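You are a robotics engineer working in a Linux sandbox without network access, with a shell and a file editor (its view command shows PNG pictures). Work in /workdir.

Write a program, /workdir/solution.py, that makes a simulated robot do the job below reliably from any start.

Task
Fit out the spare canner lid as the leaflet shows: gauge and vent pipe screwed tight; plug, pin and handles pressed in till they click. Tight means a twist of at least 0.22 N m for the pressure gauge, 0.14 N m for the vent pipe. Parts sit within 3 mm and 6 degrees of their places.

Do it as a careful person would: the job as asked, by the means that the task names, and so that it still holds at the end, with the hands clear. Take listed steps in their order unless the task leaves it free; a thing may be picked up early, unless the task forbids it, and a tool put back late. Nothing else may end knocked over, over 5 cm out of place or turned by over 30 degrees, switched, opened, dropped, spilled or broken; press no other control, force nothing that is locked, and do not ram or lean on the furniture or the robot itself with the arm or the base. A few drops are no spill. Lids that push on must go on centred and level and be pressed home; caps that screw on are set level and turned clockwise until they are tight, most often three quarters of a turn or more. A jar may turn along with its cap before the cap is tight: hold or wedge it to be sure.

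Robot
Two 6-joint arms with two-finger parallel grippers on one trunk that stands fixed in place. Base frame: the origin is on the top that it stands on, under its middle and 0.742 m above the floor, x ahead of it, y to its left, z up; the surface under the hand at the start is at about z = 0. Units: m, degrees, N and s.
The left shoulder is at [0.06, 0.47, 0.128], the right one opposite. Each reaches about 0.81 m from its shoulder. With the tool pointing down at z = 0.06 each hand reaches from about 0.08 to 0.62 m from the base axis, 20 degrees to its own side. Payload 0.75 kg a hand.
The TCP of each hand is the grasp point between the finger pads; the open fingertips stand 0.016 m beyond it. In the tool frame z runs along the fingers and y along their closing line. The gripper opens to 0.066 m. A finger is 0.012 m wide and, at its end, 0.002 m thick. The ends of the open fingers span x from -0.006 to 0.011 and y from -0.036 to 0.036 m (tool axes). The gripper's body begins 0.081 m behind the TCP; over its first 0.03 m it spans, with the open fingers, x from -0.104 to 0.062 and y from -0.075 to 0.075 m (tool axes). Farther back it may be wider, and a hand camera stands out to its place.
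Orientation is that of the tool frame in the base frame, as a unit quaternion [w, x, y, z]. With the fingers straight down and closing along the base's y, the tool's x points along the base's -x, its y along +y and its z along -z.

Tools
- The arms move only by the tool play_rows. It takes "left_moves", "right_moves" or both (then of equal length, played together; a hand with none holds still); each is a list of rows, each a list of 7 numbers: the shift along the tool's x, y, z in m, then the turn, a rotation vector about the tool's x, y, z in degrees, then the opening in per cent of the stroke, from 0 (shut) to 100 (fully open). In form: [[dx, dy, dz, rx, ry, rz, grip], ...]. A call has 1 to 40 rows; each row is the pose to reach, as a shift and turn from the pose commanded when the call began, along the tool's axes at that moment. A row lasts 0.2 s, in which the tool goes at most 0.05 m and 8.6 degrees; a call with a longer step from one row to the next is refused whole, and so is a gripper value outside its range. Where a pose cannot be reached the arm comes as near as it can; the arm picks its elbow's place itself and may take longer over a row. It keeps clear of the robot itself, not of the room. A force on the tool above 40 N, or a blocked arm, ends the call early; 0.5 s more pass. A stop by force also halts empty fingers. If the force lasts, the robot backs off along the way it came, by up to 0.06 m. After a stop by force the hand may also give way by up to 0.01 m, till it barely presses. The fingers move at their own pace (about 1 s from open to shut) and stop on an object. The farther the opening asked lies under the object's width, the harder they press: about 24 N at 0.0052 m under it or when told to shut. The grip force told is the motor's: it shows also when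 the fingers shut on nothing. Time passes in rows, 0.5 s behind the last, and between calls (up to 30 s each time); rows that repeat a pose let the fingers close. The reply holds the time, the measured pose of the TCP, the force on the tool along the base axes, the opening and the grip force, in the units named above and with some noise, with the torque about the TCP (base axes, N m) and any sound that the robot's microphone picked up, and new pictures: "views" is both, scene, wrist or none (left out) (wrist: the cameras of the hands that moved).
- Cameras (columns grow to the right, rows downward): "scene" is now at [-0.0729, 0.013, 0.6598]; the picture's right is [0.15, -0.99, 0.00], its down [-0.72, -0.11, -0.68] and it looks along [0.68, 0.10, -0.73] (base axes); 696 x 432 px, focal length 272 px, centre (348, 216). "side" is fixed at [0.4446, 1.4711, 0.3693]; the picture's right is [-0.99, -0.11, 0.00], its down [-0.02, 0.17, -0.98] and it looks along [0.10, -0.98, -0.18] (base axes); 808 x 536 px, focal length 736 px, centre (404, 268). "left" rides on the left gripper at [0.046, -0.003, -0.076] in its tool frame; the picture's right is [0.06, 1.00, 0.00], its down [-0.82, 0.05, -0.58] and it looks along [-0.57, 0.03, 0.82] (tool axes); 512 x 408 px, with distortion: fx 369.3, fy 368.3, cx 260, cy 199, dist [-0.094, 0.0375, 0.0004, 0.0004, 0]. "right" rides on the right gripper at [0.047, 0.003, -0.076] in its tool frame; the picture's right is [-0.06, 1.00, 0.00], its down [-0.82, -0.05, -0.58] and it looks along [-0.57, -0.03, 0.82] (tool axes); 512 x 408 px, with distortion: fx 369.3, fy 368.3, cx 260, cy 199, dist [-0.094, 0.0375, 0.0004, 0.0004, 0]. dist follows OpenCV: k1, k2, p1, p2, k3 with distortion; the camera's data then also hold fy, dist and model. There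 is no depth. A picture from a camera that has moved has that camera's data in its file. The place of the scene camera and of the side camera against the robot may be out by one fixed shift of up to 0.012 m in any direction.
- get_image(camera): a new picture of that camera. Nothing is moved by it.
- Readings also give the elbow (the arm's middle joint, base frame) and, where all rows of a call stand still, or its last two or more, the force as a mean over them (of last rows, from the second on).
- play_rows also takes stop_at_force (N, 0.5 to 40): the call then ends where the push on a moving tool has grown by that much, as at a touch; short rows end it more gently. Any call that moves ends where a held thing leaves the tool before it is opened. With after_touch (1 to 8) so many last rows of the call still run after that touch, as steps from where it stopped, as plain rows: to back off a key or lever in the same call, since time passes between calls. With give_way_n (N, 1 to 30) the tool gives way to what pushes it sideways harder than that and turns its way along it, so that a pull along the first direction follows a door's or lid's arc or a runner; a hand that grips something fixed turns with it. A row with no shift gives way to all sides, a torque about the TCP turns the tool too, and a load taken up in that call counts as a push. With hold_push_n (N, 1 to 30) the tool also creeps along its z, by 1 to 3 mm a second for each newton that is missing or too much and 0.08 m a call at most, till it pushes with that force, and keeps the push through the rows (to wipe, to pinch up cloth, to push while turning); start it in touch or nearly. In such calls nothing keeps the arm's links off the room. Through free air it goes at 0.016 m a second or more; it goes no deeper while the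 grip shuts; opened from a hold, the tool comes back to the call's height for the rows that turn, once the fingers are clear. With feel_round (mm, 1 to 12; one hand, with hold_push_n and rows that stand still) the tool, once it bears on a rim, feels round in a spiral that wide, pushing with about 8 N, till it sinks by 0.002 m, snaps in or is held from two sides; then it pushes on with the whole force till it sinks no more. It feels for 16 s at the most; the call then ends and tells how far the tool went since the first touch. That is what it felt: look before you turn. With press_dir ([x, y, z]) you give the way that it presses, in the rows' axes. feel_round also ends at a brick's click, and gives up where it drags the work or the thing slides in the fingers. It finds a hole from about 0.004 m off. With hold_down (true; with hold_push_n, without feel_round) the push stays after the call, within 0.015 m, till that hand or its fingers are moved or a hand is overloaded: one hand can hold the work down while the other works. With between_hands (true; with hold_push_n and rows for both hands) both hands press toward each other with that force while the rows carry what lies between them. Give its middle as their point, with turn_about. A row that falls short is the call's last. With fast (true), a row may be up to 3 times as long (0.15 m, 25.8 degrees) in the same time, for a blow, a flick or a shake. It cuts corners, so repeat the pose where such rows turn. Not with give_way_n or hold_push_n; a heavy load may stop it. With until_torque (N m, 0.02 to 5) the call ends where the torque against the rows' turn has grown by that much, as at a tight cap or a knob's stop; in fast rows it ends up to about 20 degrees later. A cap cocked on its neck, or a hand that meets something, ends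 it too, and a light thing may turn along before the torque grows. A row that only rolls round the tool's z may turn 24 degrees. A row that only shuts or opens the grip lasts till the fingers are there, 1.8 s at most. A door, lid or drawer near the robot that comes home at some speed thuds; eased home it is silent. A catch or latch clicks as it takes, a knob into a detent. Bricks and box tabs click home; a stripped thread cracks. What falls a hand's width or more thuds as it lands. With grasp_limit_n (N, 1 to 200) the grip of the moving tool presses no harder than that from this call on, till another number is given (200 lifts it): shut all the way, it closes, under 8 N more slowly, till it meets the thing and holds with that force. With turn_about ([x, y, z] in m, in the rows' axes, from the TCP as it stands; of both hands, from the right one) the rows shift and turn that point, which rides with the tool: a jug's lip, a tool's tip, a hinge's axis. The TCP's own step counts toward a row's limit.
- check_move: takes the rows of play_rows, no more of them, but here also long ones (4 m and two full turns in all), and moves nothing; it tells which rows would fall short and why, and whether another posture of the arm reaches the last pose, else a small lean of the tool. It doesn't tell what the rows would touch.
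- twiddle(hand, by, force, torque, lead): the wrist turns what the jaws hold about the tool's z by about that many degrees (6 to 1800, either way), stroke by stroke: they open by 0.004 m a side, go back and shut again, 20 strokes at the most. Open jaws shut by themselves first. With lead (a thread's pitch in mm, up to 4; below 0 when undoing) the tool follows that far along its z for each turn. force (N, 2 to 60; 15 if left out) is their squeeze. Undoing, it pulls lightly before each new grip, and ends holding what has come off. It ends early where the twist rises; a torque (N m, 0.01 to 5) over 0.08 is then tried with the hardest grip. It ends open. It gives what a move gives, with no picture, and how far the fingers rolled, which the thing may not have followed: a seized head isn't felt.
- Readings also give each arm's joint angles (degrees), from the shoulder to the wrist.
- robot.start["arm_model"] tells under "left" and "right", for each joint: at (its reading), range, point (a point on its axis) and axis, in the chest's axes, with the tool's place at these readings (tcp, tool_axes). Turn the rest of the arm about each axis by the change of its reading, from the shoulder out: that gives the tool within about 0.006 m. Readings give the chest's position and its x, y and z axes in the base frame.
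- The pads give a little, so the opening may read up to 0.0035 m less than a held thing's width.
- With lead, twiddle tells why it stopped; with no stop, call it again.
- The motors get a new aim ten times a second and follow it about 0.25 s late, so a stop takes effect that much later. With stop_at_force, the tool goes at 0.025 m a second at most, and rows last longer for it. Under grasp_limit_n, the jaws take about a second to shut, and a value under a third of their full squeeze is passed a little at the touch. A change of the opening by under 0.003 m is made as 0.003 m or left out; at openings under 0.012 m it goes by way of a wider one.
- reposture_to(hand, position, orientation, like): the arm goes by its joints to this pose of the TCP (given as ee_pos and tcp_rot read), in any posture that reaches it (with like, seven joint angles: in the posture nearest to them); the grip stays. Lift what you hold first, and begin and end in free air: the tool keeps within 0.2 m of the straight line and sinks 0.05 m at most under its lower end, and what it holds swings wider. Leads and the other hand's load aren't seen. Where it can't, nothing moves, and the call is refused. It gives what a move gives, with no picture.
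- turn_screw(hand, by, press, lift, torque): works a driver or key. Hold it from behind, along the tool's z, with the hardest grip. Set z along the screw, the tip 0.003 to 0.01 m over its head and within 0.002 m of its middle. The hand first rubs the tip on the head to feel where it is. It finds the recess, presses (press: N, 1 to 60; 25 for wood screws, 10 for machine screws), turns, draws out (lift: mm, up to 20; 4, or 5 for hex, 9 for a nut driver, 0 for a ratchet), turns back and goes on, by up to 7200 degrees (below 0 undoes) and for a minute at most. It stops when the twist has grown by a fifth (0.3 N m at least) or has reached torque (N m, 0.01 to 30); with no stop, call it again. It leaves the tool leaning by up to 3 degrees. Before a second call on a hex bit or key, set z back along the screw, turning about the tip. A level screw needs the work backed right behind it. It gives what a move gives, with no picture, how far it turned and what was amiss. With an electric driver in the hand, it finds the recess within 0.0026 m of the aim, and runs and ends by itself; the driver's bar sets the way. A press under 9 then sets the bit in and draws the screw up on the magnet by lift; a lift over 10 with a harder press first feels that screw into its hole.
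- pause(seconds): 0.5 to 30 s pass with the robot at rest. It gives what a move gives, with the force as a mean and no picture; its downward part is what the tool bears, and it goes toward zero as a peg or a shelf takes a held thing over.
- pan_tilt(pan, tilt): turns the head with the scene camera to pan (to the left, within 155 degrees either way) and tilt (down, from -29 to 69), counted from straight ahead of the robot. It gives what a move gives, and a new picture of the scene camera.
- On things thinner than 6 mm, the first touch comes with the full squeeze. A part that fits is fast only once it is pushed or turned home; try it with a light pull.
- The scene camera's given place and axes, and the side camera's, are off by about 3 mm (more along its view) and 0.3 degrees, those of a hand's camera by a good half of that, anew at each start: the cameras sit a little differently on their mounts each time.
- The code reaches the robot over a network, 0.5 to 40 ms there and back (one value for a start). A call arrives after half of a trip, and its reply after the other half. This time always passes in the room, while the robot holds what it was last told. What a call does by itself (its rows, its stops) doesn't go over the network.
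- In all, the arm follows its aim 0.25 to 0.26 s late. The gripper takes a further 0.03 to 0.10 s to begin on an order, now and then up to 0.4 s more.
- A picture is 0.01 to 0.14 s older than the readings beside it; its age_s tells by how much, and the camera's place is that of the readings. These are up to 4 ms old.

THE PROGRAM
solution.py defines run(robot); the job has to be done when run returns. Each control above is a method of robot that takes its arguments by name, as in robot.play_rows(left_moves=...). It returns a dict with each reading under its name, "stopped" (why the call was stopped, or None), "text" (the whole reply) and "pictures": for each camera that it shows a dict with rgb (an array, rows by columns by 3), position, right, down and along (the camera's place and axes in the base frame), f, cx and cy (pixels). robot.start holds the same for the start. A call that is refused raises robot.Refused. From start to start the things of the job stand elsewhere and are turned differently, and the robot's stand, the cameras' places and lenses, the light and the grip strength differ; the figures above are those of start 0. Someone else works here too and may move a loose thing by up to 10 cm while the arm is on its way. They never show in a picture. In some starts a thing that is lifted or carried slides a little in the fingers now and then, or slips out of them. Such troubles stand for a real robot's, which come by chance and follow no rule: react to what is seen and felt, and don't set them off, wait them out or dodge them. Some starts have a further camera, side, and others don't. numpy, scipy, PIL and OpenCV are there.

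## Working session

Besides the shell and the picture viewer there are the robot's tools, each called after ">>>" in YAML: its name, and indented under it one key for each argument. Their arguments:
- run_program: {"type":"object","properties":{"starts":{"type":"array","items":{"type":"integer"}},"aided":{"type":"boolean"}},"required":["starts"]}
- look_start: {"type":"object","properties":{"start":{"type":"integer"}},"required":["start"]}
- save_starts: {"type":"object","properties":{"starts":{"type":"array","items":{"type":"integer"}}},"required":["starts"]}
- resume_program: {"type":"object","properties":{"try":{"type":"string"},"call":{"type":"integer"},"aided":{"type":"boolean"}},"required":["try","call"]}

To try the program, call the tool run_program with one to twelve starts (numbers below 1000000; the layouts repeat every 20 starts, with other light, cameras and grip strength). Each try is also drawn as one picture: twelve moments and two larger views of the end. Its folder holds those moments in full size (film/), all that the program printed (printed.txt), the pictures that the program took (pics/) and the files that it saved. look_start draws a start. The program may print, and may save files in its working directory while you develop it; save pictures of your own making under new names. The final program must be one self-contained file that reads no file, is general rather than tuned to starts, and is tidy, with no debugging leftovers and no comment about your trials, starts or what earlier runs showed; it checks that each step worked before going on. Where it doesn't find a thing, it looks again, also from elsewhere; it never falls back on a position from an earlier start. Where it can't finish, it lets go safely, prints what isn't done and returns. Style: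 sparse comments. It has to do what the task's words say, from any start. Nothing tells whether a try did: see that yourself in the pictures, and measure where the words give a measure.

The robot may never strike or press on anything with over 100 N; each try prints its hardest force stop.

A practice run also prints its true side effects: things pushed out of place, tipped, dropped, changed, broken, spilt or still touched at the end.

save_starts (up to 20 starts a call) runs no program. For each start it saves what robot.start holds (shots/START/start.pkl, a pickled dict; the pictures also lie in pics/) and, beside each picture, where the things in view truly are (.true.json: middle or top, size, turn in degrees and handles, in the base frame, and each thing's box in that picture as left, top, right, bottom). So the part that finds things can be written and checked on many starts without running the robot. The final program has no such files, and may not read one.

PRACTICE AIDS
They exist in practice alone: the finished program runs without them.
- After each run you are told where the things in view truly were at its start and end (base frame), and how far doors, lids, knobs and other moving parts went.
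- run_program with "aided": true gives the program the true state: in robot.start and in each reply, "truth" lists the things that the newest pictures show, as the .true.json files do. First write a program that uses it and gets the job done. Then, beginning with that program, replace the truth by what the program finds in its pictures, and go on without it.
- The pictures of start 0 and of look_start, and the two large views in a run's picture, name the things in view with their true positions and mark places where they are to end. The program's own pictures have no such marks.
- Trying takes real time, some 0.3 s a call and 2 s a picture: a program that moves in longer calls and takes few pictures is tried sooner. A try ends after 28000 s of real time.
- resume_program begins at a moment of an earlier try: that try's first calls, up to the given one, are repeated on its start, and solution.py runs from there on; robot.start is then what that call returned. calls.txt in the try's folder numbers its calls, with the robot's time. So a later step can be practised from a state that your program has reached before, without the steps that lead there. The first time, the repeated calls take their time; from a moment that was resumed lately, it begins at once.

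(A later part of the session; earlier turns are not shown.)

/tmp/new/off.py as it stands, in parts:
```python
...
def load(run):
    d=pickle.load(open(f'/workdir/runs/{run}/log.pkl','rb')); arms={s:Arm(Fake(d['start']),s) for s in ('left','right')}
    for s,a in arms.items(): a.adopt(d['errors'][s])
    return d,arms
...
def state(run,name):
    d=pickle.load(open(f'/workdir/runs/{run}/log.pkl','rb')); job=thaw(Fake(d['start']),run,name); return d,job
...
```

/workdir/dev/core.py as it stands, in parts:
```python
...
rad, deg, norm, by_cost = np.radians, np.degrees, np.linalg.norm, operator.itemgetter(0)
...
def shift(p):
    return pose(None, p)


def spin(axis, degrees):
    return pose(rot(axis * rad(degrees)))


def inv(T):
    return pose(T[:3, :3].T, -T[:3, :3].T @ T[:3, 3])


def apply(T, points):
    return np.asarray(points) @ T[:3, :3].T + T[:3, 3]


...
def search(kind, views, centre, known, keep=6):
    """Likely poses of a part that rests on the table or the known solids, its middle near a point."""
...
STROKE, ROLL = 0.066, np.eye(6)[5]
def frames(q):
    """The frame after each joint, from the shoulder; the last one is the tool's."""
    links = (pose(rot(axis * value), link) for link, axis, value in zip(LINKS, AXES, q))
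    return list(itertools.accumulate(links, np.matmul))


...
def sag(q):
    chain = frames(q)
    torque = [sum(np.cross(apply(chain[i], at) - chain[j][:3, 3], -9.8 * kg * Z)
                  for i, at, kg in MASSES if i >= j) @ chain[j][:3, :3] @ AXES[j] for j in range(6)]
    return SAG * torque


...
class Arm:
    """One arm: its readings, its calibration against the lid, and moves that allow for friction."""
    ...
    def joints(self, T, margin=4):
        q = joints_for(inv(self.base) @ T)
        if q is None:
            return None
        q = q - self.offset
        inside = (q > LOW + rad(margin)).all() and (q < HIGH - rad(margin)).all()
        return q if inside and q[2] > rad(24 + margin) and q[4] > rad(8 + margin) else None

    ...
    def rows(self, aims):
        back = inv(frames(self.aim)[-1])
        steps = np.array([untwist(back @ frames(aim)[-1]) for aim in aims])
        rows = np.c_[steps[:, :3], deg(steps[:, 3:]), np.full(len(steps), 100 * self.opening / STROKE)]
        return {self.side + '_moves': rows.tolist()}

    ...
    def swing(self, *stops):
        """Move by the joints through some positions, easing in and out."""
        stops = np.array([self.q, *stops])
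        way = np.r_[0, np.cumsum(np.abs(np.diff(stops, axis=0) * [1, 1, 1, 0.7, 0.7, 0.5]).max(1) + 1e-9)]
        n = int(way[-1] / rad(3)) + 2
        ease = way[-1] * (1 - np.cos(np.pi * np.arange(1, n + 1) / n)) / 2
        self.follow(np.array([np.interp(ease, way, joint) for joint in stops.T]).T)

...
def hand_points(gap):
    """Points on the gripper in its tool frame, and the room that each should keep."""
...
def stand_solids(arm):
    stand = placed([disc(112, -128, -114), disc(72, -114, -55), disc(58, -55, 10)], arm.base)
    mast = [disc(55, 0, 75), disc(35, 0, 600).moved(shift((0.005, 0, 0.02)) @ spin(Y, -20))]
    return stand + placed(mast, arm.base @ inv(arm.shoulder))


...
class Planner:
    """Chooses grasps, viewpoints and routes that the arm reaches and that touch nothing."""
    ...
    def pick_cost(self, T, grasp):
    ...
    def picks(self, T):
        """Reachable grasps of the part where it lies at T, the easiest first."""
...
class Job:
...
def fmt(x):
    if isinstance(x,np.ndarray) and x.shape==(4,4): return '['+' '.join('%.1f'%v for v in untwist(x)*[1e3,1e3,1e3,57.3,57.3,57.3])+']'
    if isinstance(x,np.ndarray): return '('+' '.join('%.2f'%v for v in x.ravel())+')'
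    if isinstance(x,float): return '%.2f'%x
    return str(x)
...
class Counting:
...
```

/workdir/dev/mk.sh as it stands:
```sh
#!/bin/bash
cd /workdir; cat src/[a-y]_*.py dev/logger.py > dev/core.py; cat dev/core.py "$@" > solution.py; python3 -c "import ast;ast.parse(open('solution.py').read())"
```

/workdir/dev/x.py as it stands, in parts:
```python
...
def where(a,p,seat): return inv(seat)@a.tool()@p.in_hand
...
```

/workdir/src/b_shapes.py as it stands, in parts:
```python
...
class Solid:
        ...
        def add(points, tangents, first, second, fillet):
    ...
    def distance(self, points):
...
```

View /workdir/view/a.png

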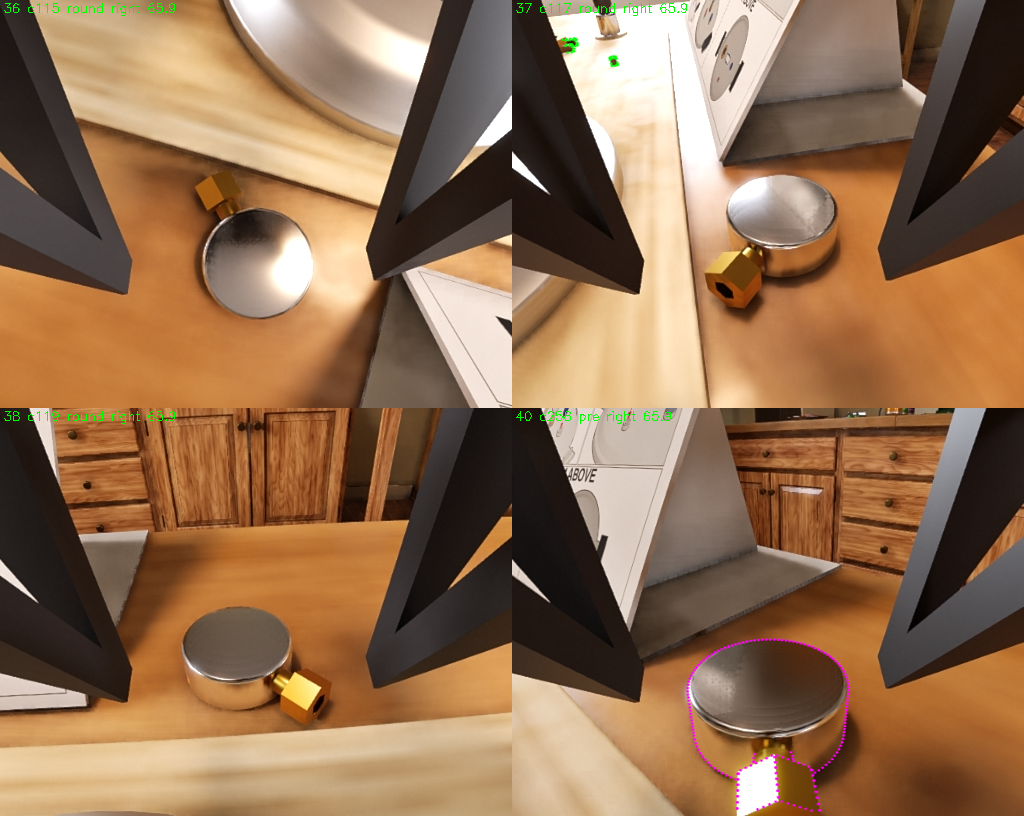

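```bash
cd /workdir/dev; cat > p5.py <<'E'
from off import *
d,job=state('039_start74','before 3')
arm=job.arms['left']; part=job.parts[3]
fits=[e for e in d['log'] if e['tag']=='fit' and e['kind']=='weight']
part.T=fits[1]['T']; job.arms['right'].q=job.arms['right'].parking
Arm.may_go=lambda a,q:True
pl=Planner(job,arm,part); picks=pl.picks(part.T); print(fmt(part.T),fmt(arm.base),len(picks))
out=[]; seen=set()
for c,g in picks:
    pc=pl.pick_cost(part.T,g)
    q=arm.joints(part.T@g.T); k=(g.key[1],round(deg(q[5])/30),round(deg(q[3])/20))
    if pc<9 and k not in seen:
        seen.add(k); P=apply(part.T@g.T,hand_points(STROKE)[0]); print(g.key,'%.2f %.2f'%(c,pc),deg(q).round(0),'%.0f'%(1e3*min(s.distance(P).min() for s in stand_solids(arm)))); out.append(q)
pickle.dump(out,open('/tmp/qs.pkl','wb'))
E
python3 p5.py
cat > /tmp/probe.py <<'E'
def run(robot):
    robot=Counting(robot); job=Job(robot)
    for arm in job.arms.values(): arm.swing(arm.parking)
    arm=job.arms['left']; out=[]
    def ask(q):
        aims=[*np.linspace(arm.aim,q-sag(q),8)[1:]]
        return robot.check_move(**arm.rows(aims))['text']
    for q in pickle.load(open('/tmp/qs.pkl','rb'))[:10]: print(deg(q).round(0),ask(q)[:330])
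    rng=np.random.default_rng(robot.start['left_ee_pos'][0].__hash__()%1000); stand=stand_solids(arm); P=hand_points(STROKE)[0]
    while len(out)<700:
        a=rng.uniform(-2.6,.6); r=rng.uniform(.09,.3); p=arm.base[:3,3]*[1,1,0]+[r*np.cos(a),r*np.sin(a),rng.uniform(.015,.06)]
        if rng.random()<.25: p=apply(arm.base@inv(arm.shoulder),[rng.uniform(-.1,.2),rng.uniform(-.05,.2),rng.uniform(.015,.06)])
        T=shift(p)@spin(Z,rng.uniform(0,360))@spin(Y,180+rng.uniform(-55,55))@spin(X,rng.normal()*5)
        q=arm.joints(T)
        if q is None: continue
        c=min(s.distance(apply(T,P)).min() for s in stand)
        if not 0<c<.075 or apply(T,P)[:,2].min()<0: continue
        out.append((q,c,ask(q)))
    pickle.dump(out,open('may.pkl','wb'))
E
./mk.sh /tmp/probe.py
```

```text
[-60.7 371.6 20.4 -81.1 -74.9 -66.6] [-178.7 475.1 129.2 0.1 -0.2 -0.1] 376
(0, -90, 9, 0) 0.64 0.38 [-17. -15. 152. -17.  55.  85.] 2
(0, 90, 9, 0) 0.65 0.33 [-16. -15. 152. -17.  55. -93.] 4
(0, 75, 9, 0) 0.86 0.36 [  1. -12. 155. -29.  57. -70.] 5
(0, -75, 9, 0) 0.94 0.49 [ -1. -12. 154. -30.  57. 108.] 4
(0, 105, 2.5, 0) 1.20 0.01 [ -39.  -25.  156.    4.   50. -132.] 4
(0, -62, 6, 0) 1.48 0.47 [ 12.  -6. 155. -37.  62. 126.] 5
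(0, 75, 4, 0) 1.82 0.42 [ -1.   0. 146. -25.  67. -76.] 15
(0, -75, 4, 0) 1.88 0.57 [ -2.  -0. 146. -26.  68. 103.] 14
(0, 62, 4, 0) 2.14 0.46 [  9.   5. 147. -31.  69. -63.] 15
(0, -54, 2.5, 0) 2.91 0.53 [ 14.   9. 147. -35.  72. 123.] 14
(0, -47, 2.5, 0) 3.20 0.56 [ 19.  13. 148. -37.  74. 128.] 11
```

>>> run_program:
  starts: [74,65]
  aided: true

```text
start 74: the program ran to its end; ended at 15 s after 712 calls; force stops 0; side effects: none; picture: runs/040_start74/film.png
truly, at the start (base frame, m): gauge washer middle [0.345, -0.315, 0.022], turned -90.0 degrees; regulator weight middle [0.187, 0.391, 0.015], turned 0.0 degrees; weight ring middle [0.27, 0.23, 0.024], turned -90.0 degrees; weight ring middle [0.27, 0.315, 0.024], turned -90.0 degrees; pressure gauge middle [0.293, -0.376, 0.02], turned 93.0 degrees; vent pipe middle [0.355, 0.23, 0.032], turned -90.0 degrees; safety plug middle [0.395, -0.263, 0.022], turned -121.0 degrees; lock pin middle [0.425, -0.244, 0.013], turned -51.0 degrees; lid handle middle [0.098, 0.276, 0.023], turned -177.0 degrees; lid handle middle [0.12, -0.249, 0.023], turned 16.0 degrees; spare canner lid middle [0.245, -0.005, 0.042], turned -90.0 degrees; canner board middle [0.255, -0.005, 0.016], turned -90.0 degrees; canner leaflet middle [0.533, 0.194, 0.133], turned -88.0 degrees
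truly, at the end (base frame, m): gauge washer middle [0.345, -0.315, 0.022], turned -90.0 degrees; regulator weight middle [0.187, 0.391, 0.015], turned 0.0 degrees; weight ring middle [0.27, 0.23, 0.024], turned -90.0 degrees; weight ring middle [0.27, 0.315, 0.024], turned -90.0 degrees; pressure gauge middle [0.293, -0.376, 0.02], turned 93.0 degrees; vent pipe middle [0.355, 0.23, 0.032], turned -90.0 degrees; safety plug middle [0.395, -0.263, 0.022], turned -121.0 degrees; lock pin middle [0.425, -0.244, 0.013], turned -51.0 degrees; lid handle middle [0.098, 0.276, 0.023], turned -177.0 degrees; lid handle middle [0.12, -0.249, 0.023], turned 16.0 degrees; canner leaflet middle [0.533, 0.194, 0.133], turned -88.0 degrees
ast pose from here; it does with the tool turned by [0.0, 29.0, -6.0] degrees about the base axes)
[-16. -15. 152. -17.  55. -93.] left hand would fall short: row 7 (row 7: the arm would meet the robot's body; short by 0.026 m and 9.0 degrees; no clear posture reaches the last pose from here; it does with the tool turned by [0.0, 29.0, -6.0] degrees about the base axes)
[  1. -12. 155. -29.  57. -70.] left hand would fall short: row 7 (row 7: the arm would meet the robot's body; short by 0.032 m and 12.0 degrees; no clear posture reaches the last pose from here; it does with the tool turned by [-2.0, 27.0, -12.0] degrees about the base axes)
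[ -1. -12. 154. -30.  57. 108.] left hand would fall short: row 7 (row 7: the arm would meet the robot's body; short by 0.03 m and 6.0 degrees; no clear posture reaches the last pose from here; it does with the tool turned by [-2.0, 27.0, -12.0] degrees about the base axes)
[ -39.  -25.  156.    4.   50. -132.] left hand would fall short: row 7 (row 7: the arm would meet the robot's body; short by 0.031 m and 9.0 degrees; no clear posture reaches the last pose from here; it does with the tool turned by [0.0, 30.0, 1.0] degrees about the base axes)
[ 12.  -6. 155. -37.  62. 126.] left hand would fall short: row 7 (row 7: the arm would meet the robot's body; short by 0.037 m and 7.0 degrees; no clear posture reaches the last pose from here)
[ -1.   0. 146. -25.  67. -76.] left hand would fall short: row 7 (row 7: the arm would meet the robot's body; short by 0.013 m and 5.0 degrees; no clear posture reaches the last pose from here; it does with the tool turned by [-2.0, 14.0, -6.0] degrees about the base axes)
[ -2.  -0. 146. -26.  68. 103.] left hand would fall short: row 7 (row 7: the arm would meet the robot's body; short by 0.009 m and 2.0 degrees; no clear posture reaches the last pose from here; it does with the tool turned by [-2.0, 14.0, -6.0] degrees about the base axes)
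[  9.   5. 147. -31.  69. -63.] left hand would fall short: row 7 (row 7: the arm would meet the robot's body; short by 0.02 m and 8.0 degrees; no clear posture reaches the last pose from here; it does with the tool turned by [-7.0, 25.0, -16.0] degrees about the base axes)
[ 14.   9. 147. -35.  72. 123.] left hand would fall short: row 7 (row 7: the arm would meet the robot's body; short by 0.019 m and 5.0 degrees; no clear posture reaches the last pose from here; it does with the tool turned by [-9.0, 22.0, -18.0] degrees about the base axes)

start 65: the program ran to its end; ended at 18 s after 712 calls; force stops 0; side effects: none; picture: runs/040_start65/film.png
truly, at the start (base frame, m): gauge washer middle [0.395, -0.265, 0.022], turned -90.0 degrees; regulator weight middle [0.209, 0.392, 0.037], turned -71.0 degrees; weight ring middle [0.32, 0.28, 0.024], turned -90.0 degrees; weight ring middle [0.32, 0.365, 0.024], turned -90.0 degrees; pressure gauge middle [0.476, -0.158, 0.02], turned 121.0 degrees; vent pipe middle [0.435, 0.332, 0.026], turned 96.0 degrees; safety plug middle [0.326, -0.303, 0.022], turned -114.0 degrees; lock pin middle [0.305, -0.25, 0.02], turned 12.0 degrees; lid handle middle [0.21, 0.28, 0.023], turned -134.0 degrees; lid handle middle [0.19, -0.259, 0.023], turned 93.0 degrees; spare canner lid middle [0.295, 0.045, 0.042], turned -90.0 degrees; canner board middle [0.305, 0.045, 0.016], turned -90.0 degrees; canner leaflet middle [0.582, 0.227, 0.133], turned -90.0 degrees
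truly, at the end (base frame, m): gauge washer middle [0.395, -0.265, 0.022], turned -90.0 degrees; regulator weight middle [0.209, 0.392, 0.037], turned -71.0 degrees; weight ring middle [0.32, 0.28, 0.024], turned -90.0 degrees; weight ring middle [0.32, 0.365, 0.024], turned -90.0 degrees; pressure gauge middle [0.476, -0.158, 0.02], turned 121.0 degrees; vent pipe middle [0.435, 0.332, 0.026], turned 96.0 degrees; safety plug middle [0.326, -0.303, 0.022], turned -114.0 degrees; lock pin middle [0.305, -0.25, 0.02], turned 12.0 degrees; lid handle middle [0.21, 0.28, 0.023], turned -134.0 degrees; lid handle middle [0.19, -0.259, 0.023], turned 93.0 degrees; canner leaflet middle [0.582, 0.227, 0.133], turned -90.0 degrees
st pose from here; it does with the tool turned by [0.0, 29.0, -6.0] degrees about the base axes)
[-16. -15. 152. -17.  55. -93.] left hand would fall short: row 7 (row 7: the arm would meet the robot's body; short by 0.026 m and 9.0 degrees; no clear posture reaches the last pose from here; it does with the tool turned by [0.0, 29.0, -6.0] degrees about the base axes)
[  1. -12. 155. -29.  57. -70.] left hand would fall short: row 7 (row 7: the arm would meet the robot's body; short by 0.031 m and 12.0 degrees; no clear posture reaches the last pose from here; it does with the tool turned by [-2.0, 27.0, -12.0] degrees about the base axes)
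[ -1. -12. 154. -30.  57. 108.] left hand would fall short: row 7 (row 7: the arm would meet the robot's body; short by 0.029 m and 5.0 degrees; no clear posture reaches the last pose from here; it does with the tool turned by [-2.0, 27.0, -12.0] degrees about the base axes)
[ -39.  -25.  156.    4.   50. -132.] left hand would fall short: row 7 (row 7: the arm would meet the robot's body; short by 0.031 m and 9.0 degrees; no clear posture reaches the last pose from here; it does with the tool turned by [0.0, 30.0, 1.0] degrees about the base axes)
[ 12.  -6. 155. -37.  62. 126.] left hand would fall short: row 7 (row 7: the arm would meet the robot's body; short by 0.035 m and 7.0 degrees; no clear posture reaches the last pose from here)
[ -1.   0. 146. -25.  67. -76.] left hand would fall short: row 7 (row 7: the arm would meet the robot's body; short by 0.014 m and 5.0 degrees; no clear posture reaches the last pose from here; it does with the tool turned by [-2.0, 14.0, -6.0] degrees about the base axes)
[ -2.  -0. 146. -26.  68. 103.] left hand would fall short: row 7 (row 7: the arm would meet the robot's body; short by 0.008 m and 2.0 degrees; no clear posture reaches the last pose from here; it does with the tool turned by [-2.0, 14.0, -6.0] degrees about the base axes)
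[  9.   5. 147. -31.  69. -63.] left hand would fall short: row 7 (row 7: the arm would meet the robot's body; short by 0.02 m and 8.0 degrees; no clear posture reaches the last pose from here; it does with the tool turned by [-7.0, 25.0, -16.0] degrees about the base axes)
[ 14.   9. 147. -35.  72. 123.] left hand would fall short: row 7 (row 7: the arm would meet the robot's body; short by 0.019 m and 5.0 degrees; no clear posture reaches the last pose from here; it does with the tool turned by [-9.0, 22.0, -18.0] degrees about the base axes)
```

```bash
cd /workdir/dev; cat > m1.py <<'E'
from off import *
import re
D=pickle.load(open('/workdir/runs/040_start74/may.pkl','rb'))+pickle.load(open('/workdir/runs/040_start65/may.pkl','rb'))
q=np.array([d[0] for d in D]); c=np.array([d[1] for d in D]); bad=np.array(['7' in d[2].split('(')[0] for d in D])
import collections
print(collections.Counter(re.sub(r'[-\d.]+','#',d[2])[:110] for d in D).most_common(8))
F=np.array([frames(x-sag(x)) for x in q]); ped=norm(F[:,5,:2,3],axis=1)<.31
for lo in np.arange(0,.075,.005):
    m=(c>=lo)&(c<lo+.005); print('%.0f'%(lo*1e3),(m&ped).sum(),'%.2f'%bad[m&ped].mean(),(m&~ped).sum(),'%.2f'%bad[m&~ped].mean())
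pickle.dump((q,F,bad,ped,c),open('/tmp/may.pkl','wb'))
E
python3 m1.py
```

```text
[('every row is in reach', 862), ("left hand would fall short: row # (row #: the arm would meet the robot's body; short by # m and # degrees; no ", 284), ('left hand would fall short: row #, # (row #: joint # at its end (# is at the shoulder); short by # m and # deg', 97), ('left hand would fall short: row # (row #: joint # at its end (# is at the shoulder); short by # m and # degree', 94), ("left hand would fall short: row #, # (row #: the arm would meet the robot's body; short by # m and # degrees; ", 27), ('left hand would fall short: row #, #, # (row #: joint # at its end (# is at the shoulder); short by # m and # ', 21), ("left hand would fall short: row # (row #: the arm would meet the robot's body; short by # m and # degrees; ano", 14), ("left hand would fall short: row # (row #: the arm can't take that pose from this posture; short by # m and # d", 1)]
0 75 0.93 20 0.35
5 82 0.87 17 0.47
10 73 0.88 19 0.42
15 74 0.73 15 0.27
20 74 0.62 25 0.16
25 57 0.44 26 0.15
30 62 0.40 12 0.25
35 81 0.20 15 0.33
40 64 0.22 21 0.43
45 70 0.17 14 0.21
50 77 0.19 11 0.27
55 95 0.14 25 0.40
60 76 0.12 20 0.20
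65 77 0.16 17 0.24
70 92 0.14 14 0.21
```

```bash
cd /workdir/dev; cat > m2.py <<'E'
from off import *
import re,collections
D=pickle.load(open('/workdir/runs/040_start74/may.pkl','rb'))+pickle.load(open('/workdir/runs/040_start65/may.pkl','rb'))
J=[d for d in D if 'at its end' in d[2]]
print(collections.Counter(re.search(r'joint \d',d[2])[0] for d in J))
for d in J[:8]: print(deg(d[0]).round(0),d[2][:260])
q=np.array([deg(d[0]) for d in J]); print(q.min(0),q.max(0))
ok=np.array([deg(d[0]) for d in D if 'every' in d[2]]); print(ok.min(0),ok.max(0))
for j in range(6): print(j,np.percentile(np.abs(q[:,j]),[0,5,25,50,75,100]).round(0),np.percentile(np.abs(ok[:,j]),[0,50,75,95,99,100]).round(0))
E
python3 m2.py; python3 - <<'E'
import pickle
d=pickle.load(open('/workdir/shots/0/start.pkl','rb'))
for k,v in d['arm_model']['left'].items(): print(k,v)
E
```

```text
Counter({'joint 6': 208, 'joint 4': 4})
[-95. -14. 155.  36.  43.  74.] left hand would fall short: row 7 (row 7: joint 6 at its end (1 is at the shoulder); short by 0.015 m and 81.0 degrees; another posture of the arm reaches the last pose)
[-79. -20. 151.  -1.  18. 170.] left hand would fall short: row 6, 7 (row 6: joint 6 at its end (1 is at the shoulder); short by 0.005 m and 24.0 degrees; another posture of the arm reaches the last pose)
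[-96.   2. 144. -32.  80. 160.] left hand would fall short: row 6, 7 (row 6: joint 6 at its end (1 is at the shoulder); short by 0.016 m and 68.0 degrees; no clear posture reaches the last pose from here; it does with the tool turned by [5.0, -8.0, -12.0] degrees about the base axes)
[-36.   3. 134.  -7.  72. 166.] left hand would fall short: row 7 (row 7: joint 6 at its end (1 is at the shoulder); short by 0.004 m and 24.0 degrees; another posture of the arm reaches the last pose)
[-132.  -14.  149.   -0.   50.   92.] left hand would fall short: row 6, 7 (row 6: joint 6 at its end (1 is at the shoulder); short by 0.027 m and 105.0 degrees; another posture of the arm reaches the last pose)
[-124.  -19.  156.   47.   58.   66.] left hand would fall short: row 7 (row 7: joint 6 at its end (1 is at the shoulder); short by 0.013 m and 74.0 degrees; another posture of the arm reaches the last pose)
[-98. -20. 158.  33.  40. 105.] left hand would fall short: row 6, 7 (row 6: joint 6 at its end (1 is at the shoulder); short by 0.015 m and 70.0 degrees; no clear posture reaches the last pose from here; it does with the tool turned by [9.0, -11.0, 5.0] degrees about the base axes)
[-96.  -3. 141.  60.  29.  74.] left hand would fall short: row 7 (row 7: joint 6 at its end (1 is at the shoulder); short by 0.016 m and 51.0 degrees; another posture of the arm reaches the last pose)
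[-163.8385  -38.9151   47.6882 -144.0371   12.357  -168.5359] [ 43.1426  48.5245 170.2938 170.6544 114.2547 170.989 ]
[-161.3699  -38.8445   34.1528 -133.3929   14.0973 -170.8684] [ 67.1434  61.0547 171.4368 108.4728 120.3167 170.7099]
0 [  3.  43.  79.  94. 119. 164.] [  0.  71.  95. 127. 146. 161.]
1 [ 0.  2.  7. 14. 22. 49.] [ 0. 12. 19. 32. 47. 61.]
2 [ 48.  90. 122. 142. 152. 170.] [ 34. 140. 149. 158. 165. 171.]
3 [  0.   3.   9.  17.  32. 171.] [  0.  17.  34.  67. 107. 133.]
4 [ 12.  28.  44.  55.  69. 114.] [ 14.  59.  71.  88. 102. 120.]
5 [  5.  48.  97. 138. 156. 171.] [  0.  68. 128. 162. 169. 171.]
at [51.86, 17.49, 0.0, 61.18, 0.03, 102.58, 51.51]
range [[-175.0, 175.0], [-104.0, 70.0], [0.0, 0.0], [2.0, 178.0], [-175.0, 175.0], [-105.0, 126.0], [-175.0, 175.0]]
point [[0.06, 0.47, -0.048], [0.06, 0.47, 0.0], [0.06, 0.47, 0.0], [0.1508, 0.3544, 0.2683], [0.2719, 0.2002, 0.3075], [0.3324, 0.123, 0.3272], [0.331, 0.1248, 0.2225]]
axis [[0.0, 0.0, -1.0], [0.7865, 0.6176, 0.0], [0.0, 0.0, 0.0], [0.7865, 0.6176, 0.0], [-0.6055, 0.7712, -0.1964], [0.7866, 0.6175, -0.0005], [0.0138, -0.0169, 0.9998]]
slides [False, False, False, False, False, False, False]
tcp [0.3297, 0.1264, 0.1275]
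tool_axes [[-0.9999, 0.0054, 0.0131], [0.0056, 0.9998, 0.0168], [-0.013, 0.0169, -0.9998]]
```

```bash
cd /workdir/dev; cat > m3.py <<'E'
from off import *
import re
from scipy.optimize import minimize
D=pickle.load(open('/workdir/runs/040_start74/may.pkl','rb'))+pickle.load(open('/workdir/runs/040_start65/may.pkl','rb'))
D=[d for d in D if 'at its end' not in d[2] and "can't" not in d[2]]
q=np.array([d[0] for d in D]); c=np.array([d[1] for d in D]); bad=np.array(['7' in d[2].split('(')[0] for d in D])
F=np.array([frames(x-sag(x)) for x in q]); ped=norm(F[:,5,:2,3],axis=1)<.31
for lo in np.arange(0,.075,.005):
    m=(c>=lo)&(c<lo+.005); print('%.0f'%(lo*1e3),(m&ped).sum(),'%.2f'%bad[m&ped].mean(),(m&~ped).sum(),'%.2f'%bad[m&~ped].mean())
T=F[ped,5]; b=bad[ped]; cc=c[ped]
print('by my model',min(((cc<t)!=b).sum() for t in np.arange(0,.07,.001)),len(b))
def dist(p):
    out=[]
    for k in range(0,len(p)-4,4):
        P=T[:,:3,3]+T[:,:3,:3]@np.array([p[4+k],0,p[5+k]])*1e-3; 
        for sy in (-1,1):
            Q=(P+sy*T[:,:3,1]*p[6+k]*1e-3)*1e3; r=np.hypot(Q[:,0],Q[:,1])
            out.append(np.hypot(np.maximum(r-p[0],0),np.maximum(Q[:,2]-p[1],0))+np.minimum(np.maximum(r-p[0],Q[:,2]-p[1]),0)-p[7+k])
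    return np.min(out,0)
def loss(p,s=2): d=dist(p); return np.logaddexp(0,np.where(b,d,-d)/s).sum()
rng=np.random.default_rng(0); res=[]
for t in range(14):
    p=np.r_[60,-30,0,0, -80,-100,10,50, 40,-90,10,50, 0,-80,50,50, 0,0,20,50]+rng.normal(size=20)*15
    r=minimize(loss,p,args=(5,),method='BFGS'); r=minimize(loss,r.x,method='BFGS'); res.append((r.fun,((dist(r.x)<0)!=b).sum(),r.x.round(0)))
for r in sorted(res,key=lambda r:r[0])[:5]: print(r)
E
python3 m3.py
```

```text
0 67 0.93 15 0.13
5 70 0.84 12 0.25
10 61 0.85 13 0.15
15 67 0.70 14 0.21
20 69 0.59 22 0.05
25 46 0.30 23 0.04
30 49 0.24 10 0.10
35 72 0.10 12 0.17
40 53 0.06 13 0.08
45 59 0.02 12 0.08
50 64 0.03 9 0.11
55 84 0.02 18 0.17
60 68 0.01 17 0.06
65 65 0.00 13 0.00
70 79 0.00 11 0.00
by my model 115 973
(np.float64(455.38978789275643), np.int64(62), array([  86.,  -67.,   -6.,  -16.,  -93., -104.,   21.,   48.,   -1.,  -39.,   33.,   59.,   -6.,  -93.,   10.,   93.,    3.,    6.,  -24.,   44.]))
(np.float64(462.04271874612493), np.int64(59), array([  76.,  -63.,   13.,   -7.,  -91., -111.,  -23.,   55.,  -10., -118.,    0.,  103.,    0.,  -61.,   31.,   79.,    2.,    7.,   23.,   54.]))
(np.float64(462.2348175785544), np.int64(62), array([  73.,  -70.,  -10.,    5.,  -90., -107.,  -24.,   61.,   12.,  -96.,   -0.,   95.,   -1.,  -58.,   33.,   82.,    2.,    4.,   22.,   59.]))
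(np.float64(462.92585331894014), np.int64(59), array([  61.,  -68.,    1.,  -21.,  -96., -114.,  -26.,   65.,  -11., -120.,    0.,  118.,    0.,  -62.,   30.,   95.,    2.,    5.,  -27.,   69.]))
(np.float64(463.0503705722067), np.int64(59), array([  81.,  -58.,  -10.,   10.,  -87., -112.,   22.,   52.,  -11., -121.,   -0.,   96.,    0.,  -63.,   29.,   74.,    2.,    5.,  -27.,   49.]))
```

```bash
cd /workdir; grep -H TROUBLE runs/039_start*/log.txt | sed 's/runs.039_start//; s/.log.txt:/ /' | cut -c1-110 | grep -v -E "^(66|65|74) "; for s in 39 60 63 64 68 73 75 78; do echo "$s: $(grep MARK runs/039_start$s/log.txt | cut -d' ' -f1 | cut -d'|' -f3 | tr '\n' ' ') plans $(grep -c ' plan ' runs/039_start$s/log.txt) sights $(grep -c ' sight ' runs/039_start$s/log.txt) $(tail -1 runs/039_start$s/log.txt)"; done; grep -H "window" runs/039_start*/log.txt | awk '{print $3,$4}' | sort | uniq -c
```

```text
39 266|562|313 TROUBLE gauge it is stuck
39 429|708|392 TROUBLE gauge it is stuck
39 592|834|475 TROUBLE gauge it is stuck
60 339|628|332 TROUBLE gauge it has moved
60 584|787|411 TROUBLE gauge it has moved
71 304|546|296 TROUBLE gauge stopped in row 7 (right hand): the held thing left the tool; the commanded pose i
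71 893|955|537 TROUBLE gauge it has moved
71 1210|1100|628 TROUBLE gauge stopped in row 18 (right hand): the held thing left the tool; the commanded pos
71 2102|2902|2037 TROUBLE handle it has moved
75 1099|2093|1498 TROUBLE handle no way to grasp it
75 1145|2219|1616 TROUBLE handle it has moved
78 2440|2549|1709 TROUBLE handle it has moved
39: 105 248 806 1111 1197 1282 1373 1468 1570 1658 1762  plans 14 sights 10 1476|2458|1817 ALL DONE []
60: 107 254 851 1219 1312 1407 1503 1614 1720 1823 1941  plans 14 sights 10 2149|2822|1997 ALL DONE []
63: 114 256 514 918 997 1090 1185 1294 1486 1586 1692  plans 11 sights 10 2430|2529|1748 ALL DONE []
64: 108 251 510 839 921 1014 1126 1229 1337 1438 1543  plans 10 sights 10 1410|2211|1599 ALL DONE []
68: 104 232 535 845 931 1031 1119 1266 1374 1625 1730  plans 12 sights 10 1484|2424|1786 ALL DONE []
73: 105 232 656 990 1071 1154 1248 1357 1516 1614 1718  plans 12 sights 10 1677|2432|1776 ALL DONE []
75: 105 247 580 871 956 1045 1137 1248 1348 1483 1732  plans 13 sights 11 1241|2390|1792 ALL DONE []
78: 116 238 675 986 1079 1166 1256 1456 1565 1672 1812  plans 13 sights 14 2506|2701|1868 ALL DONE []
      2 -12 64
      1 -12 68
      1 -16 72
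     12 -168 168
      1 -20 56
      3 -4 72
      2 -8 68
      1 0 76
```

View /workdir/start0/pics/000_scene.png

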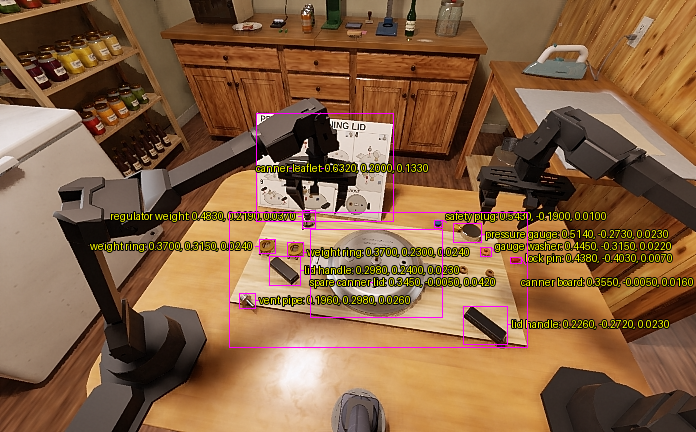

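```bash
cd /workdir; for s in 75 78; do echo == $s; grep -E "MARK|TROUBLE|plan|examine|held|off|pre|sight" runs/039_start$s/log.txt | sed -n '/before 8/,/before 10/p' | cut -c1-150; done; grep -E "MARK|TROUBLE|plan|examine|held|off|pre|sight" runs/039_start63/log.txt | sed -n '/before 2/,/before 3/p' | cut -c1-150;  grep -E "MARK|TROUBLE|plan|examine|held|off|pre|sight" runs/039_start68/log.txt | sed -n '/before 8/,/before 9/p' | cut -c1-150
```

```text
== 75
1039|1892|1348 MARK before 8
1047|1934|1382 examine handle 3 (0.77) (105.91 272.51 22.77) true-est (0.09 -0.51 0.23) tilt 0/1.8 yaw -88.0
1047|1939|1382 plan handle 1.39 (0, 12, 6, 0) direct
1050|1951|1397 pre 0.94 161 0.87 [1.9 0.2 -1.5 1.2 -0.9 0.1] [1.6 0.2 -0.9 1.3 -0.8 0.1]
1059|1963|1408 held 0.92 198 [0.6 0.0 1.0 0.0 0.4 -0.1] 29.20 true-est (-1.17 -0.55 -0.36) tilt 0/0.5 yaw -87.0
1061|1968|1412 held 0.95 198 [-0.0 -0.0 0.0 0.1 -0.1 -0.1] 29.20 true-est (-1.29 -0.20 0.42) tilt 0/0.4 yaw -90.0
1075|2027|1443   STOPPED stopped in row 3 (left hand): it sank and bears again, or is held from two sides; the commanded pose is now the measured one
1085|2048|1465 examine handle 3 (0.76) (-0.70 161.01 37.54) true-est (0.70 -1.01 1.46) tilt 0/1.5 yaw -90.0
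1085|2048|1465 off [-0.2 1.1 -1.6 1.5 0.0 0.2] 1.46
1093|2065|1483 MARK before 9
1099|2092|1498 examine handle 2 (0.46) (306.99 11.49 20.93) true-est (-306.99 148.51 18.07) tilt 0/29.2 yaw -90.0
1099|2093|1498 plan handle inf None direct
1099|2093|1498 TROUBLE handle no way to grasp it
1123|2167|1573 sight handle (0.75 0.61) (-168.17 -317.67 12.43)
1130|2199|1600 examine handle 3 (0.75) (-163.75 -317.19 15.96) true-est (0.75 -1.81 1.04) tilt 30/30.5 yaw 0.0
1142|2212|1600 plan handle 3.14 (4, -12, 2.5, 0) direct
1145|2219|1616 pre 0.89 142 0.71 [-0.1 -1.0 -5.6 -0.3 1.7 0.3] [-0.1 -0.5 -2.8 -0.8 0.3 -0.0]
1145|2219|1616 TROUBLE handle it has moved
1154|2239|1634 examine handle 3 (0.76) (-163.08 -317.34 16.41) true-est (0.08 -1.66 0.59) tilt 30/30.5 yaw 0.0
1178|2249|1634 plan handle 3.01 (4, 0, 4, 180) direct
1183|2258|1652 pre 0.77 235 0.76 [-1.0 -0.6 0.7 -0.5 0.1 -0.0] [-0.2 -0.3 0.1 0.2 -0.0 0.0]
1189|2268|1660 held 0.77 371 [1.3 -0.0 -0.5 0.0 2.6 0.1] 29.30 true-est (-1.02 0.42 0.64) tilt 30/30.3 yaw 0.0
1192|2285|1675 held 0.79 371 [-0.0 -0.0 -0.1 0.0 -0.1 0.1] 29.30 true-est (-0.72 -0.04 0.43) tilt 2/0.8 yaw 90.0
1213|2324|1716 examine handle 3 (0.74) (0.13 -159.81 39.01) true-est (-0.13 -0.19 0.99) tilt 0/0.7 yaw 90.0
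1213|2324|1716 off [-0.0 0.1 -0.2 1.0 0.0 179.6] 0.66
1223|2340|1732 MARK before 10
== 78
2280|2353|1565 MARK before 8
2287|2379|1586 examine handle 3 (0.70) (-69.77 377.64 16.14) true-est (0.77 -0.64 2.86) tilt 14/7.1 yaw 118.0
2390|2424|1586 plan handle 2.31 (4, 25, 6, 180) direct
2394|2429|1602 pre 0.68 312 0.73 [-1.0 -2.6 2.4 -7.1 3.2 0.4] [-0.5 -0.7 0.8 -0.7 2.5 0.1]
2402|2442|1612 held 0.65 321 [2.4 0.1 2.3 -0.0 -2.6 1.0] 29.30 true-est (2.66 0.81 -0.81) tilt 12/10.8 yaw 118.0
2405|2459|1625 held 0.67 318 [-0.0 0.1 -0.5 0.2 -0.3 0.9] 29.30 true-est (-3.63 -0.08 -0.15) tilt 2/0.7 yaw -89.0
2421|2496|1657 examine handle 3 (0.72) (0.54 160.81 37.89) true-est (-1.54 0.19 2.11) tilt 0/0.6 yaw -89.0
2421|2496|1657 off [1.1 0.0 -1.3 -0.1 -0.9 -179.5] 0.60
2429|2514|1672 MARK before 9
2437|2537|1694 examine handle 3 (0.82) (-59.17 -228.15 21.21) true-est (0.17 -0.85 1.79) tilt 0/2.9 yaw 77.0
2437|2538|1694 plan handle 0.45 (0, 0, 4, 180) direct
2440|2549|1709 pre 0.74 229 0.67 [-5.0 -1.3 -5.4 -5.4 1.7 0.1] [-1.5 -0.3 -1.5 0.0 1.1 -0.7]
2440|2549|1709 TROUBLE handle it has moved
2448|2572|1727 examine handle 3 (0.59) (-60.16 -230.37 22.44) true-est (1.16 1.37 0.56) tilt 0/16.5 yaw 77.0
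2448|2573|1727 plan handle 1.39 (0, 0, 2.5, 180) direct
2452|2589|1747 pre 0.50 252 0.62 [1.1 1.5 1.8 8.1 4.2 0.5] [0.0 -0.3 -0.4 0.3 0.1 -0.1]
2459|2600|1756 held 0.87 194 [2.0 0.1 3.4 0.1 -2.0 -0.4] 29.00 true-est (-1.22 -0.25 2.50) tilt 17/16.4 yaw 77.0
2461|2605|1760 held 0.89 196 [0.2 -0.1 0.8 0.1 1.5 -0.2] 29.00 true-est (-1.01 0.37 1.87) tilt 2/1.7 yaw 91.0
2483|2643|1795 examine handle 3 (0.70) (-1.30 -159.91 38.69) true-est (0.30 -0.09 1.31) tilt 0/1.7 yaw 91.0
2483|2643|1795 off [-0.8 -0.2 -0.5 0.9 -2.4 -179.1] 1.67
2489|2656|1812 MARK before 10
1085|885|514 MARK before 2
1096|911|540 sight ring (0.80) (24.66 235.84 23.71)
1096|924|540 sight ring (0.79 0.56 0.51) (25.25 321.14 23.29)
1096|930|540 sight weight (0.73) (144.61 329.06 37.11)
1096|937|540 sight handle (0.79) (-147.86 235.53 22.98)
1096|943|540 sight vent pipe (0.71) (110.41 235.44 29.99)
1102|967|573 examine vent pipe 3 (0.68) (109.66 234.71 30.99) true-est (0.34 0.29 1.01) tilt 0/0.4 yaw -90.0
1102|970|573 plan vent pipe 0.42 (0, 0, 4, 0) direct
1105|979|584 pre 0.65 209 0.67 [-0.1 0.7 -0.9 1.0 -0.3 -0.0] [0.0 0.5 -1.0 0.3 0.0 -0.0]
1114|989|595 held 0.69 245 [-1.0 0.1 1.3 -0.2 1.2 -0.0] 25.40 true-est (-0.74 0.28 0.78) tilt 0/0.6 yaw -91.0
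1116|993|599 held 0.73 232 [-0.0 -0.0 0.0 -0.2 -1.5 0.0] 24.20 true-est (0.41 -0.02 -0.31) tilt 1/1.2 yaw -130.0
1133|1059|634 held 0.71 231 [-0.3 -0.1 0.6 -0.0 2.7 -0.0] 24.20 true-est (0.07 -0.39 -0.34) tilt 3/2.7 yaw -129.0
1152|1129|671 held 0.71 221 [-0.0 -0.0 0.0 -0.0 3.9 -0.0] 24.20 true-est (-0.16 0.24 -0.14) tilt 4/4.0 yaw -128.0
1171|1197|709 held 0.75 209 [-0.2 -0.0 0.6 0.0 1.7 0.0] 24.20 true-est (-0.42 0.14 -0.99) tilt 2/1.8 yaw -127.0
1189|1232|732   STOPPED stopped in row 3 (left hand): it sank and bears again, or is held from two sides; the commanded pose is now the measured one
1199|1253|754 examine vent pipe 3 (0.66) (0.07 71.24 78.60) true-est (-0.07 -0.24 0.40) tilt 0/0.3 yaw -127.0
1199|1253|754 off [-0.1 -0.0 3.3 0.3 -0.1 134.8] 0.28
1305|1505|918 examine vent pipe 3 (0.68) (-0.29 71.25 75.28) true-est (0.29 -0.25 -0.28) tilt 0/0.2 yaw -127.0
1305|1505|918 off [-0.0 0.3 -0.0 0.2 -0.2 110.6] 0.23
1305|1505|918 MARK before 3
1077|1842|1374 MARK before 8
1085|1867|1394 examine handle 3 (0.73) (-109.45 390.03 15.52) true-est (1.45 1.97 -0.52) tilt 90/92.3 yaw -135.0
1335|2105|1394 plan handle 6.37 (1, -40, 9, 0) set down [59.5 455.5 45.0 23.5 -87.8 23.5]
1338|2113|1488 pre 0.75 310 0.77 [-0.2 1.1 0.9 -0.9 1.2 1.7] [-0.1 1.1 0.8 0.1 0.8 0.9]
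1346|2123|1498 held 0.84 263 [0.2 -0.7 1.3 -0.0 0.1 0.5] 21.10 true-est (-0.20 1.21 -0.26) tilt 90/92.2 yaw -19.0
1348|2133|1507 held 0.74 264 [0.0 -0.6 0.0 0.1 -1.4 0.6] 21.10 true-est (1.03 0.44 -0.95) tilt 90/90.2 yaw 62.0
1366|2175|1542 examine handle 3 (0.66) (52.09 449.67 44.25) true-est (-0.09 0.33 0.75) tilt 90/90.0 yaw 61.0
1366|2181|1542 plan handle 2.52 (0, -47, 9, 180) direct
1369|2192|1557 pre 0.75 252 0.75 [-1.4 0.1 -2.2 0.7 4.5 -0.3] [0.2 0.1 -2.2 1.0 0.4 -0.2]
1377|2202|1568 held 0.92 183 [0.9 0.1 0.4 -0.0 -0.3 0.6] 29.40 true-est (1.45 -0.75 -0.38) tilt 90/90.9 yaw 62.0
1379|2212|1577 held 0.94 182 [-0.1 0.1 0.1 0.0 0.3 0.6] 29.40 true-est (0.37 -0.65 0.37) tilt 0/0.2 yaw -90.0
1399|2249|1609 examine handle 3 (0.78) (-0.86 159.64 39.29) true-est (-0.14 0.36 0.71) tilt 0/2.3 yaw -90.0
1399|2249|1609 off [0.3 -0.0 0.1 -1.3 -3.3 179.6] 2.26
1407|2268|1625 MARK before 9
```

```bash
cd /workdir; awk -F'|' '$1>=1114 && $1<=1200' runs/039_start63/log.txt | cut -c1-130; grep -E "sight handle" runs/039_start75/log.txt; for s in 39 60 63 64 65 66 68 71 73 74 75 78; do echo -n "$s: felt "; grep -c felt runs/039_start$s/log.txt; done | tr '\n' ' '; grep -H -B1 felt runs/039_start*/log.txt | grep felt | cut -c14-100
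```

```text
1114|989|595 held 0.69 245 [-1.0 0.1 1.3 -0.2 1.2 -0.0] 25.40 true-est (-0.74 0.28 0.78) tilt 0/0.6 yaw -91.0
1116|993|599 held 0.73 232 [-0.0 -0.0 0.0 -0.2 -1.5 0.0] 24.20 true-est (0.41 -0.02 -0.31) tilt 1/1.2 yaw -130.0
1116|993|599 aside 0.55 141 (0.01 0.22 0.00)
1119|997|602   settled [0.3 -0.1 10.0 0.4 -0.0 0.0]
1125|1004|608   settled [0.2 0.2 8.0 0.2 0.2 0.0]
1126|1005|609   to 4.13 [1.9 0.3 5.9 0.1 -0.2 0.1]
1127|1008|610   to 0.57 [2.0 0.5 5.7 0.2 -0.3 0.0]
1130|1053|630   felt [6.4 -2.6 5.6 1.4 -0.3 0.4]
1133|1059|634 held 0.71 231 [-0.3 -0.1 0.6 -0.0 2.7 -0.0] 24.20 true-est (0.07 -0.39 -0.34) tilt 3/2.7 yaw -129.0
1133|1059|634 aside 0.58 182 (0.01 0.13 0.00)
1138|1066|640   settled [-0.3 -0.1 10.2 0.0 -0.1 -0.0]
1144|1072|645   settled [-0.1 0.4 7.5 0.2 -0.2 0.2]
1145|1073|646   to 4.13 [0.5 1.9 6.7 0.6 -0.3 0.2]
1146|1075|648   to 0.57 [0.9 2.4 6.1 0.8 -0.2 0.2]
1149|1122|668   felt [3.2 4.4 5.6 2.7 -0.9 -0.9]
1152|1129|671 held 0.71 221 [-0.0 -0.0 0.0 -0.0 3.9 -0.0] 24.20 true-est (-0.16 0.24 -0.14) tilt 4/4.0 yaw -128.0
1152|1129|671 aside 0.54 156 (0.15 0.14 0.00)
1154|1132|674   settled [-0.7 0.3 9.5 -0.3 0.0 0.3]
1163|1142|683   settled [0.8 0.3 8.3 0.4 -0.3 -0.0]
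1164|1144|684   to 4.13 [0.4 1.6 5.7 0.6 -0.2 0.1]
1165|1146|685   to 0.57 [0.6 2.2 5.6 0.7 -0.3 -0.0]
1168|1191|705   felt [1.9 2.6 5.5 1.7 -0.9 -1.0]
1171|1197|709 held 0.75 209 [-0.2 -0.0 0.6 0.0 1.7 0.0] 24.20 true-est (-0.42 0.14 -0.99) tilt 2/1.8 yaw -127.0
1171|1197|709 aside 0.52 168 (0.16 0.13 0.00)
1176|1203|714   settled [0.1 0.2 10.4 0.5 0.2 -0.1]
1185|1213|723   settled [-0.4 -0.3 7.7 0.0 0.1 0.0]
1186|1214|724   to 4.13 [-0.4 0.1 5.9 0.1 0.1 0.2]
1187|1217|725   to 0.57 [-0.4 -0.0 5.6 0.2 -0.0 0.2]
1189|1232|732   STOPPED stopped in row 3 (left hand): it sank and bears again, or is held from two sides; the commanded pose is no
1190|1235|733   felt [-0.7 -0.7 0.0 0.4 -0.1 0.2]
1199|1253|754 lid (0.62) 535 [-0.1 -0.7 0.0 0.0 0.0 -0.2] true (0 -1) 0
1199|1253|754 examine vent pipe 3 (0.66) (0.07 71.24 78.60) true-est (-0.07 -0.24 0.40) tilt 0/0.3 yaw -127.0
1199|1253|754 off [-0.1 -0.0 3.3 0.3 -0.1 134.8] 0.28
1199|1253|754 window -12 64
46|265|129 sight handle (0.69 0.62 0.55) (277.71 7.53 20.35)
526|993|626 sight handle (0.93) (106.24 272.69 22.67)
1123|2167|1573 sight handle (0.75 0.61) (-168.17 -317.67 12.43)
39: felt 0 60: felt 0 63: felt 5 64: felt 2 65: felt 0 66: felt 2 68: felt 1 71: felt 1 73: felt 3 74: felt 2 75: felt 1 78: felt 2 t63/log.txt:1130|1053|630   felt [6.4 -2.6 5.6 1.4 -0.3 0.4]
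t63/log.txt:1149|1122|668   felt [3.2 4.4 5.6 2.7 -0.9 -0.9]
t63/log.txt:1168|1191|705   felt [1.9 2.6 5.5 1.7 -0.9 -1.0]
t63/log.txt:1190|1235|733   felt [-0.7 -0.7 0.0 0.4 -0.1 0.2]
t63/log.txt:1483|1931|1254   felt [0.6 0.5 -0.3 2.8 0.9 0.5]
t64/log.txt:121|510|323   felt [0.7 5.5 6.6 1.1 1.8 0.4]
t64/log.txt:141|573|361   felt [1.3 3.8 0.8 0.0 1.7 -0.1]
t66/log.txt:515|762|414   felt [-0.9 0.6 -8.6 1.8 2.4 0.7]
t66/log.txt:630|1103|683   felt [0.5 -0.2 0.4 -1.9 0.3 0.0]
t68/log.txt:849|1629|1216   felt [5.7 -2.6 5.3 -0.8 -2.3 -0.9]
t71/log.txt:1670|1642|1013   felt [-0.1 -0.3 0.2 -0.8 0.8 0.2]
t73/log.txt:586|857|502   felt [-1.4 1.4 -7.3 1.8 1.0 -1.9]
t73/log.txt:986|1253|822   felt [-0.7 0.2 0.1 -1.8 1.0 1.3]
t73/log.txt:1540|2108|1469   felt [-2.3 -2.0 0.8 -3.9 0.8 0.3]
t74/log.txt:808|753|388   felt [-2.1 -1.1 -0.5 0.8 2.3 -1.1]
t74/log.txt:2917|3130|2039   felt [2.4 2.2 -3.5 0.1 -0.7 -1.4]
t75/log.txt:1076|2029|1444   felt [0.5 0.2 -1.5 -1.8 -1.7 0.3]
t78/log.txt:1470|1334|816   felt [3.8 0.3 -0.4 -0.6 1.0 -1.0]
t78/log.txt:1906|2161|1418   felt [-0.3 0.1 0.0 1.5 -0.1 0.8]
```

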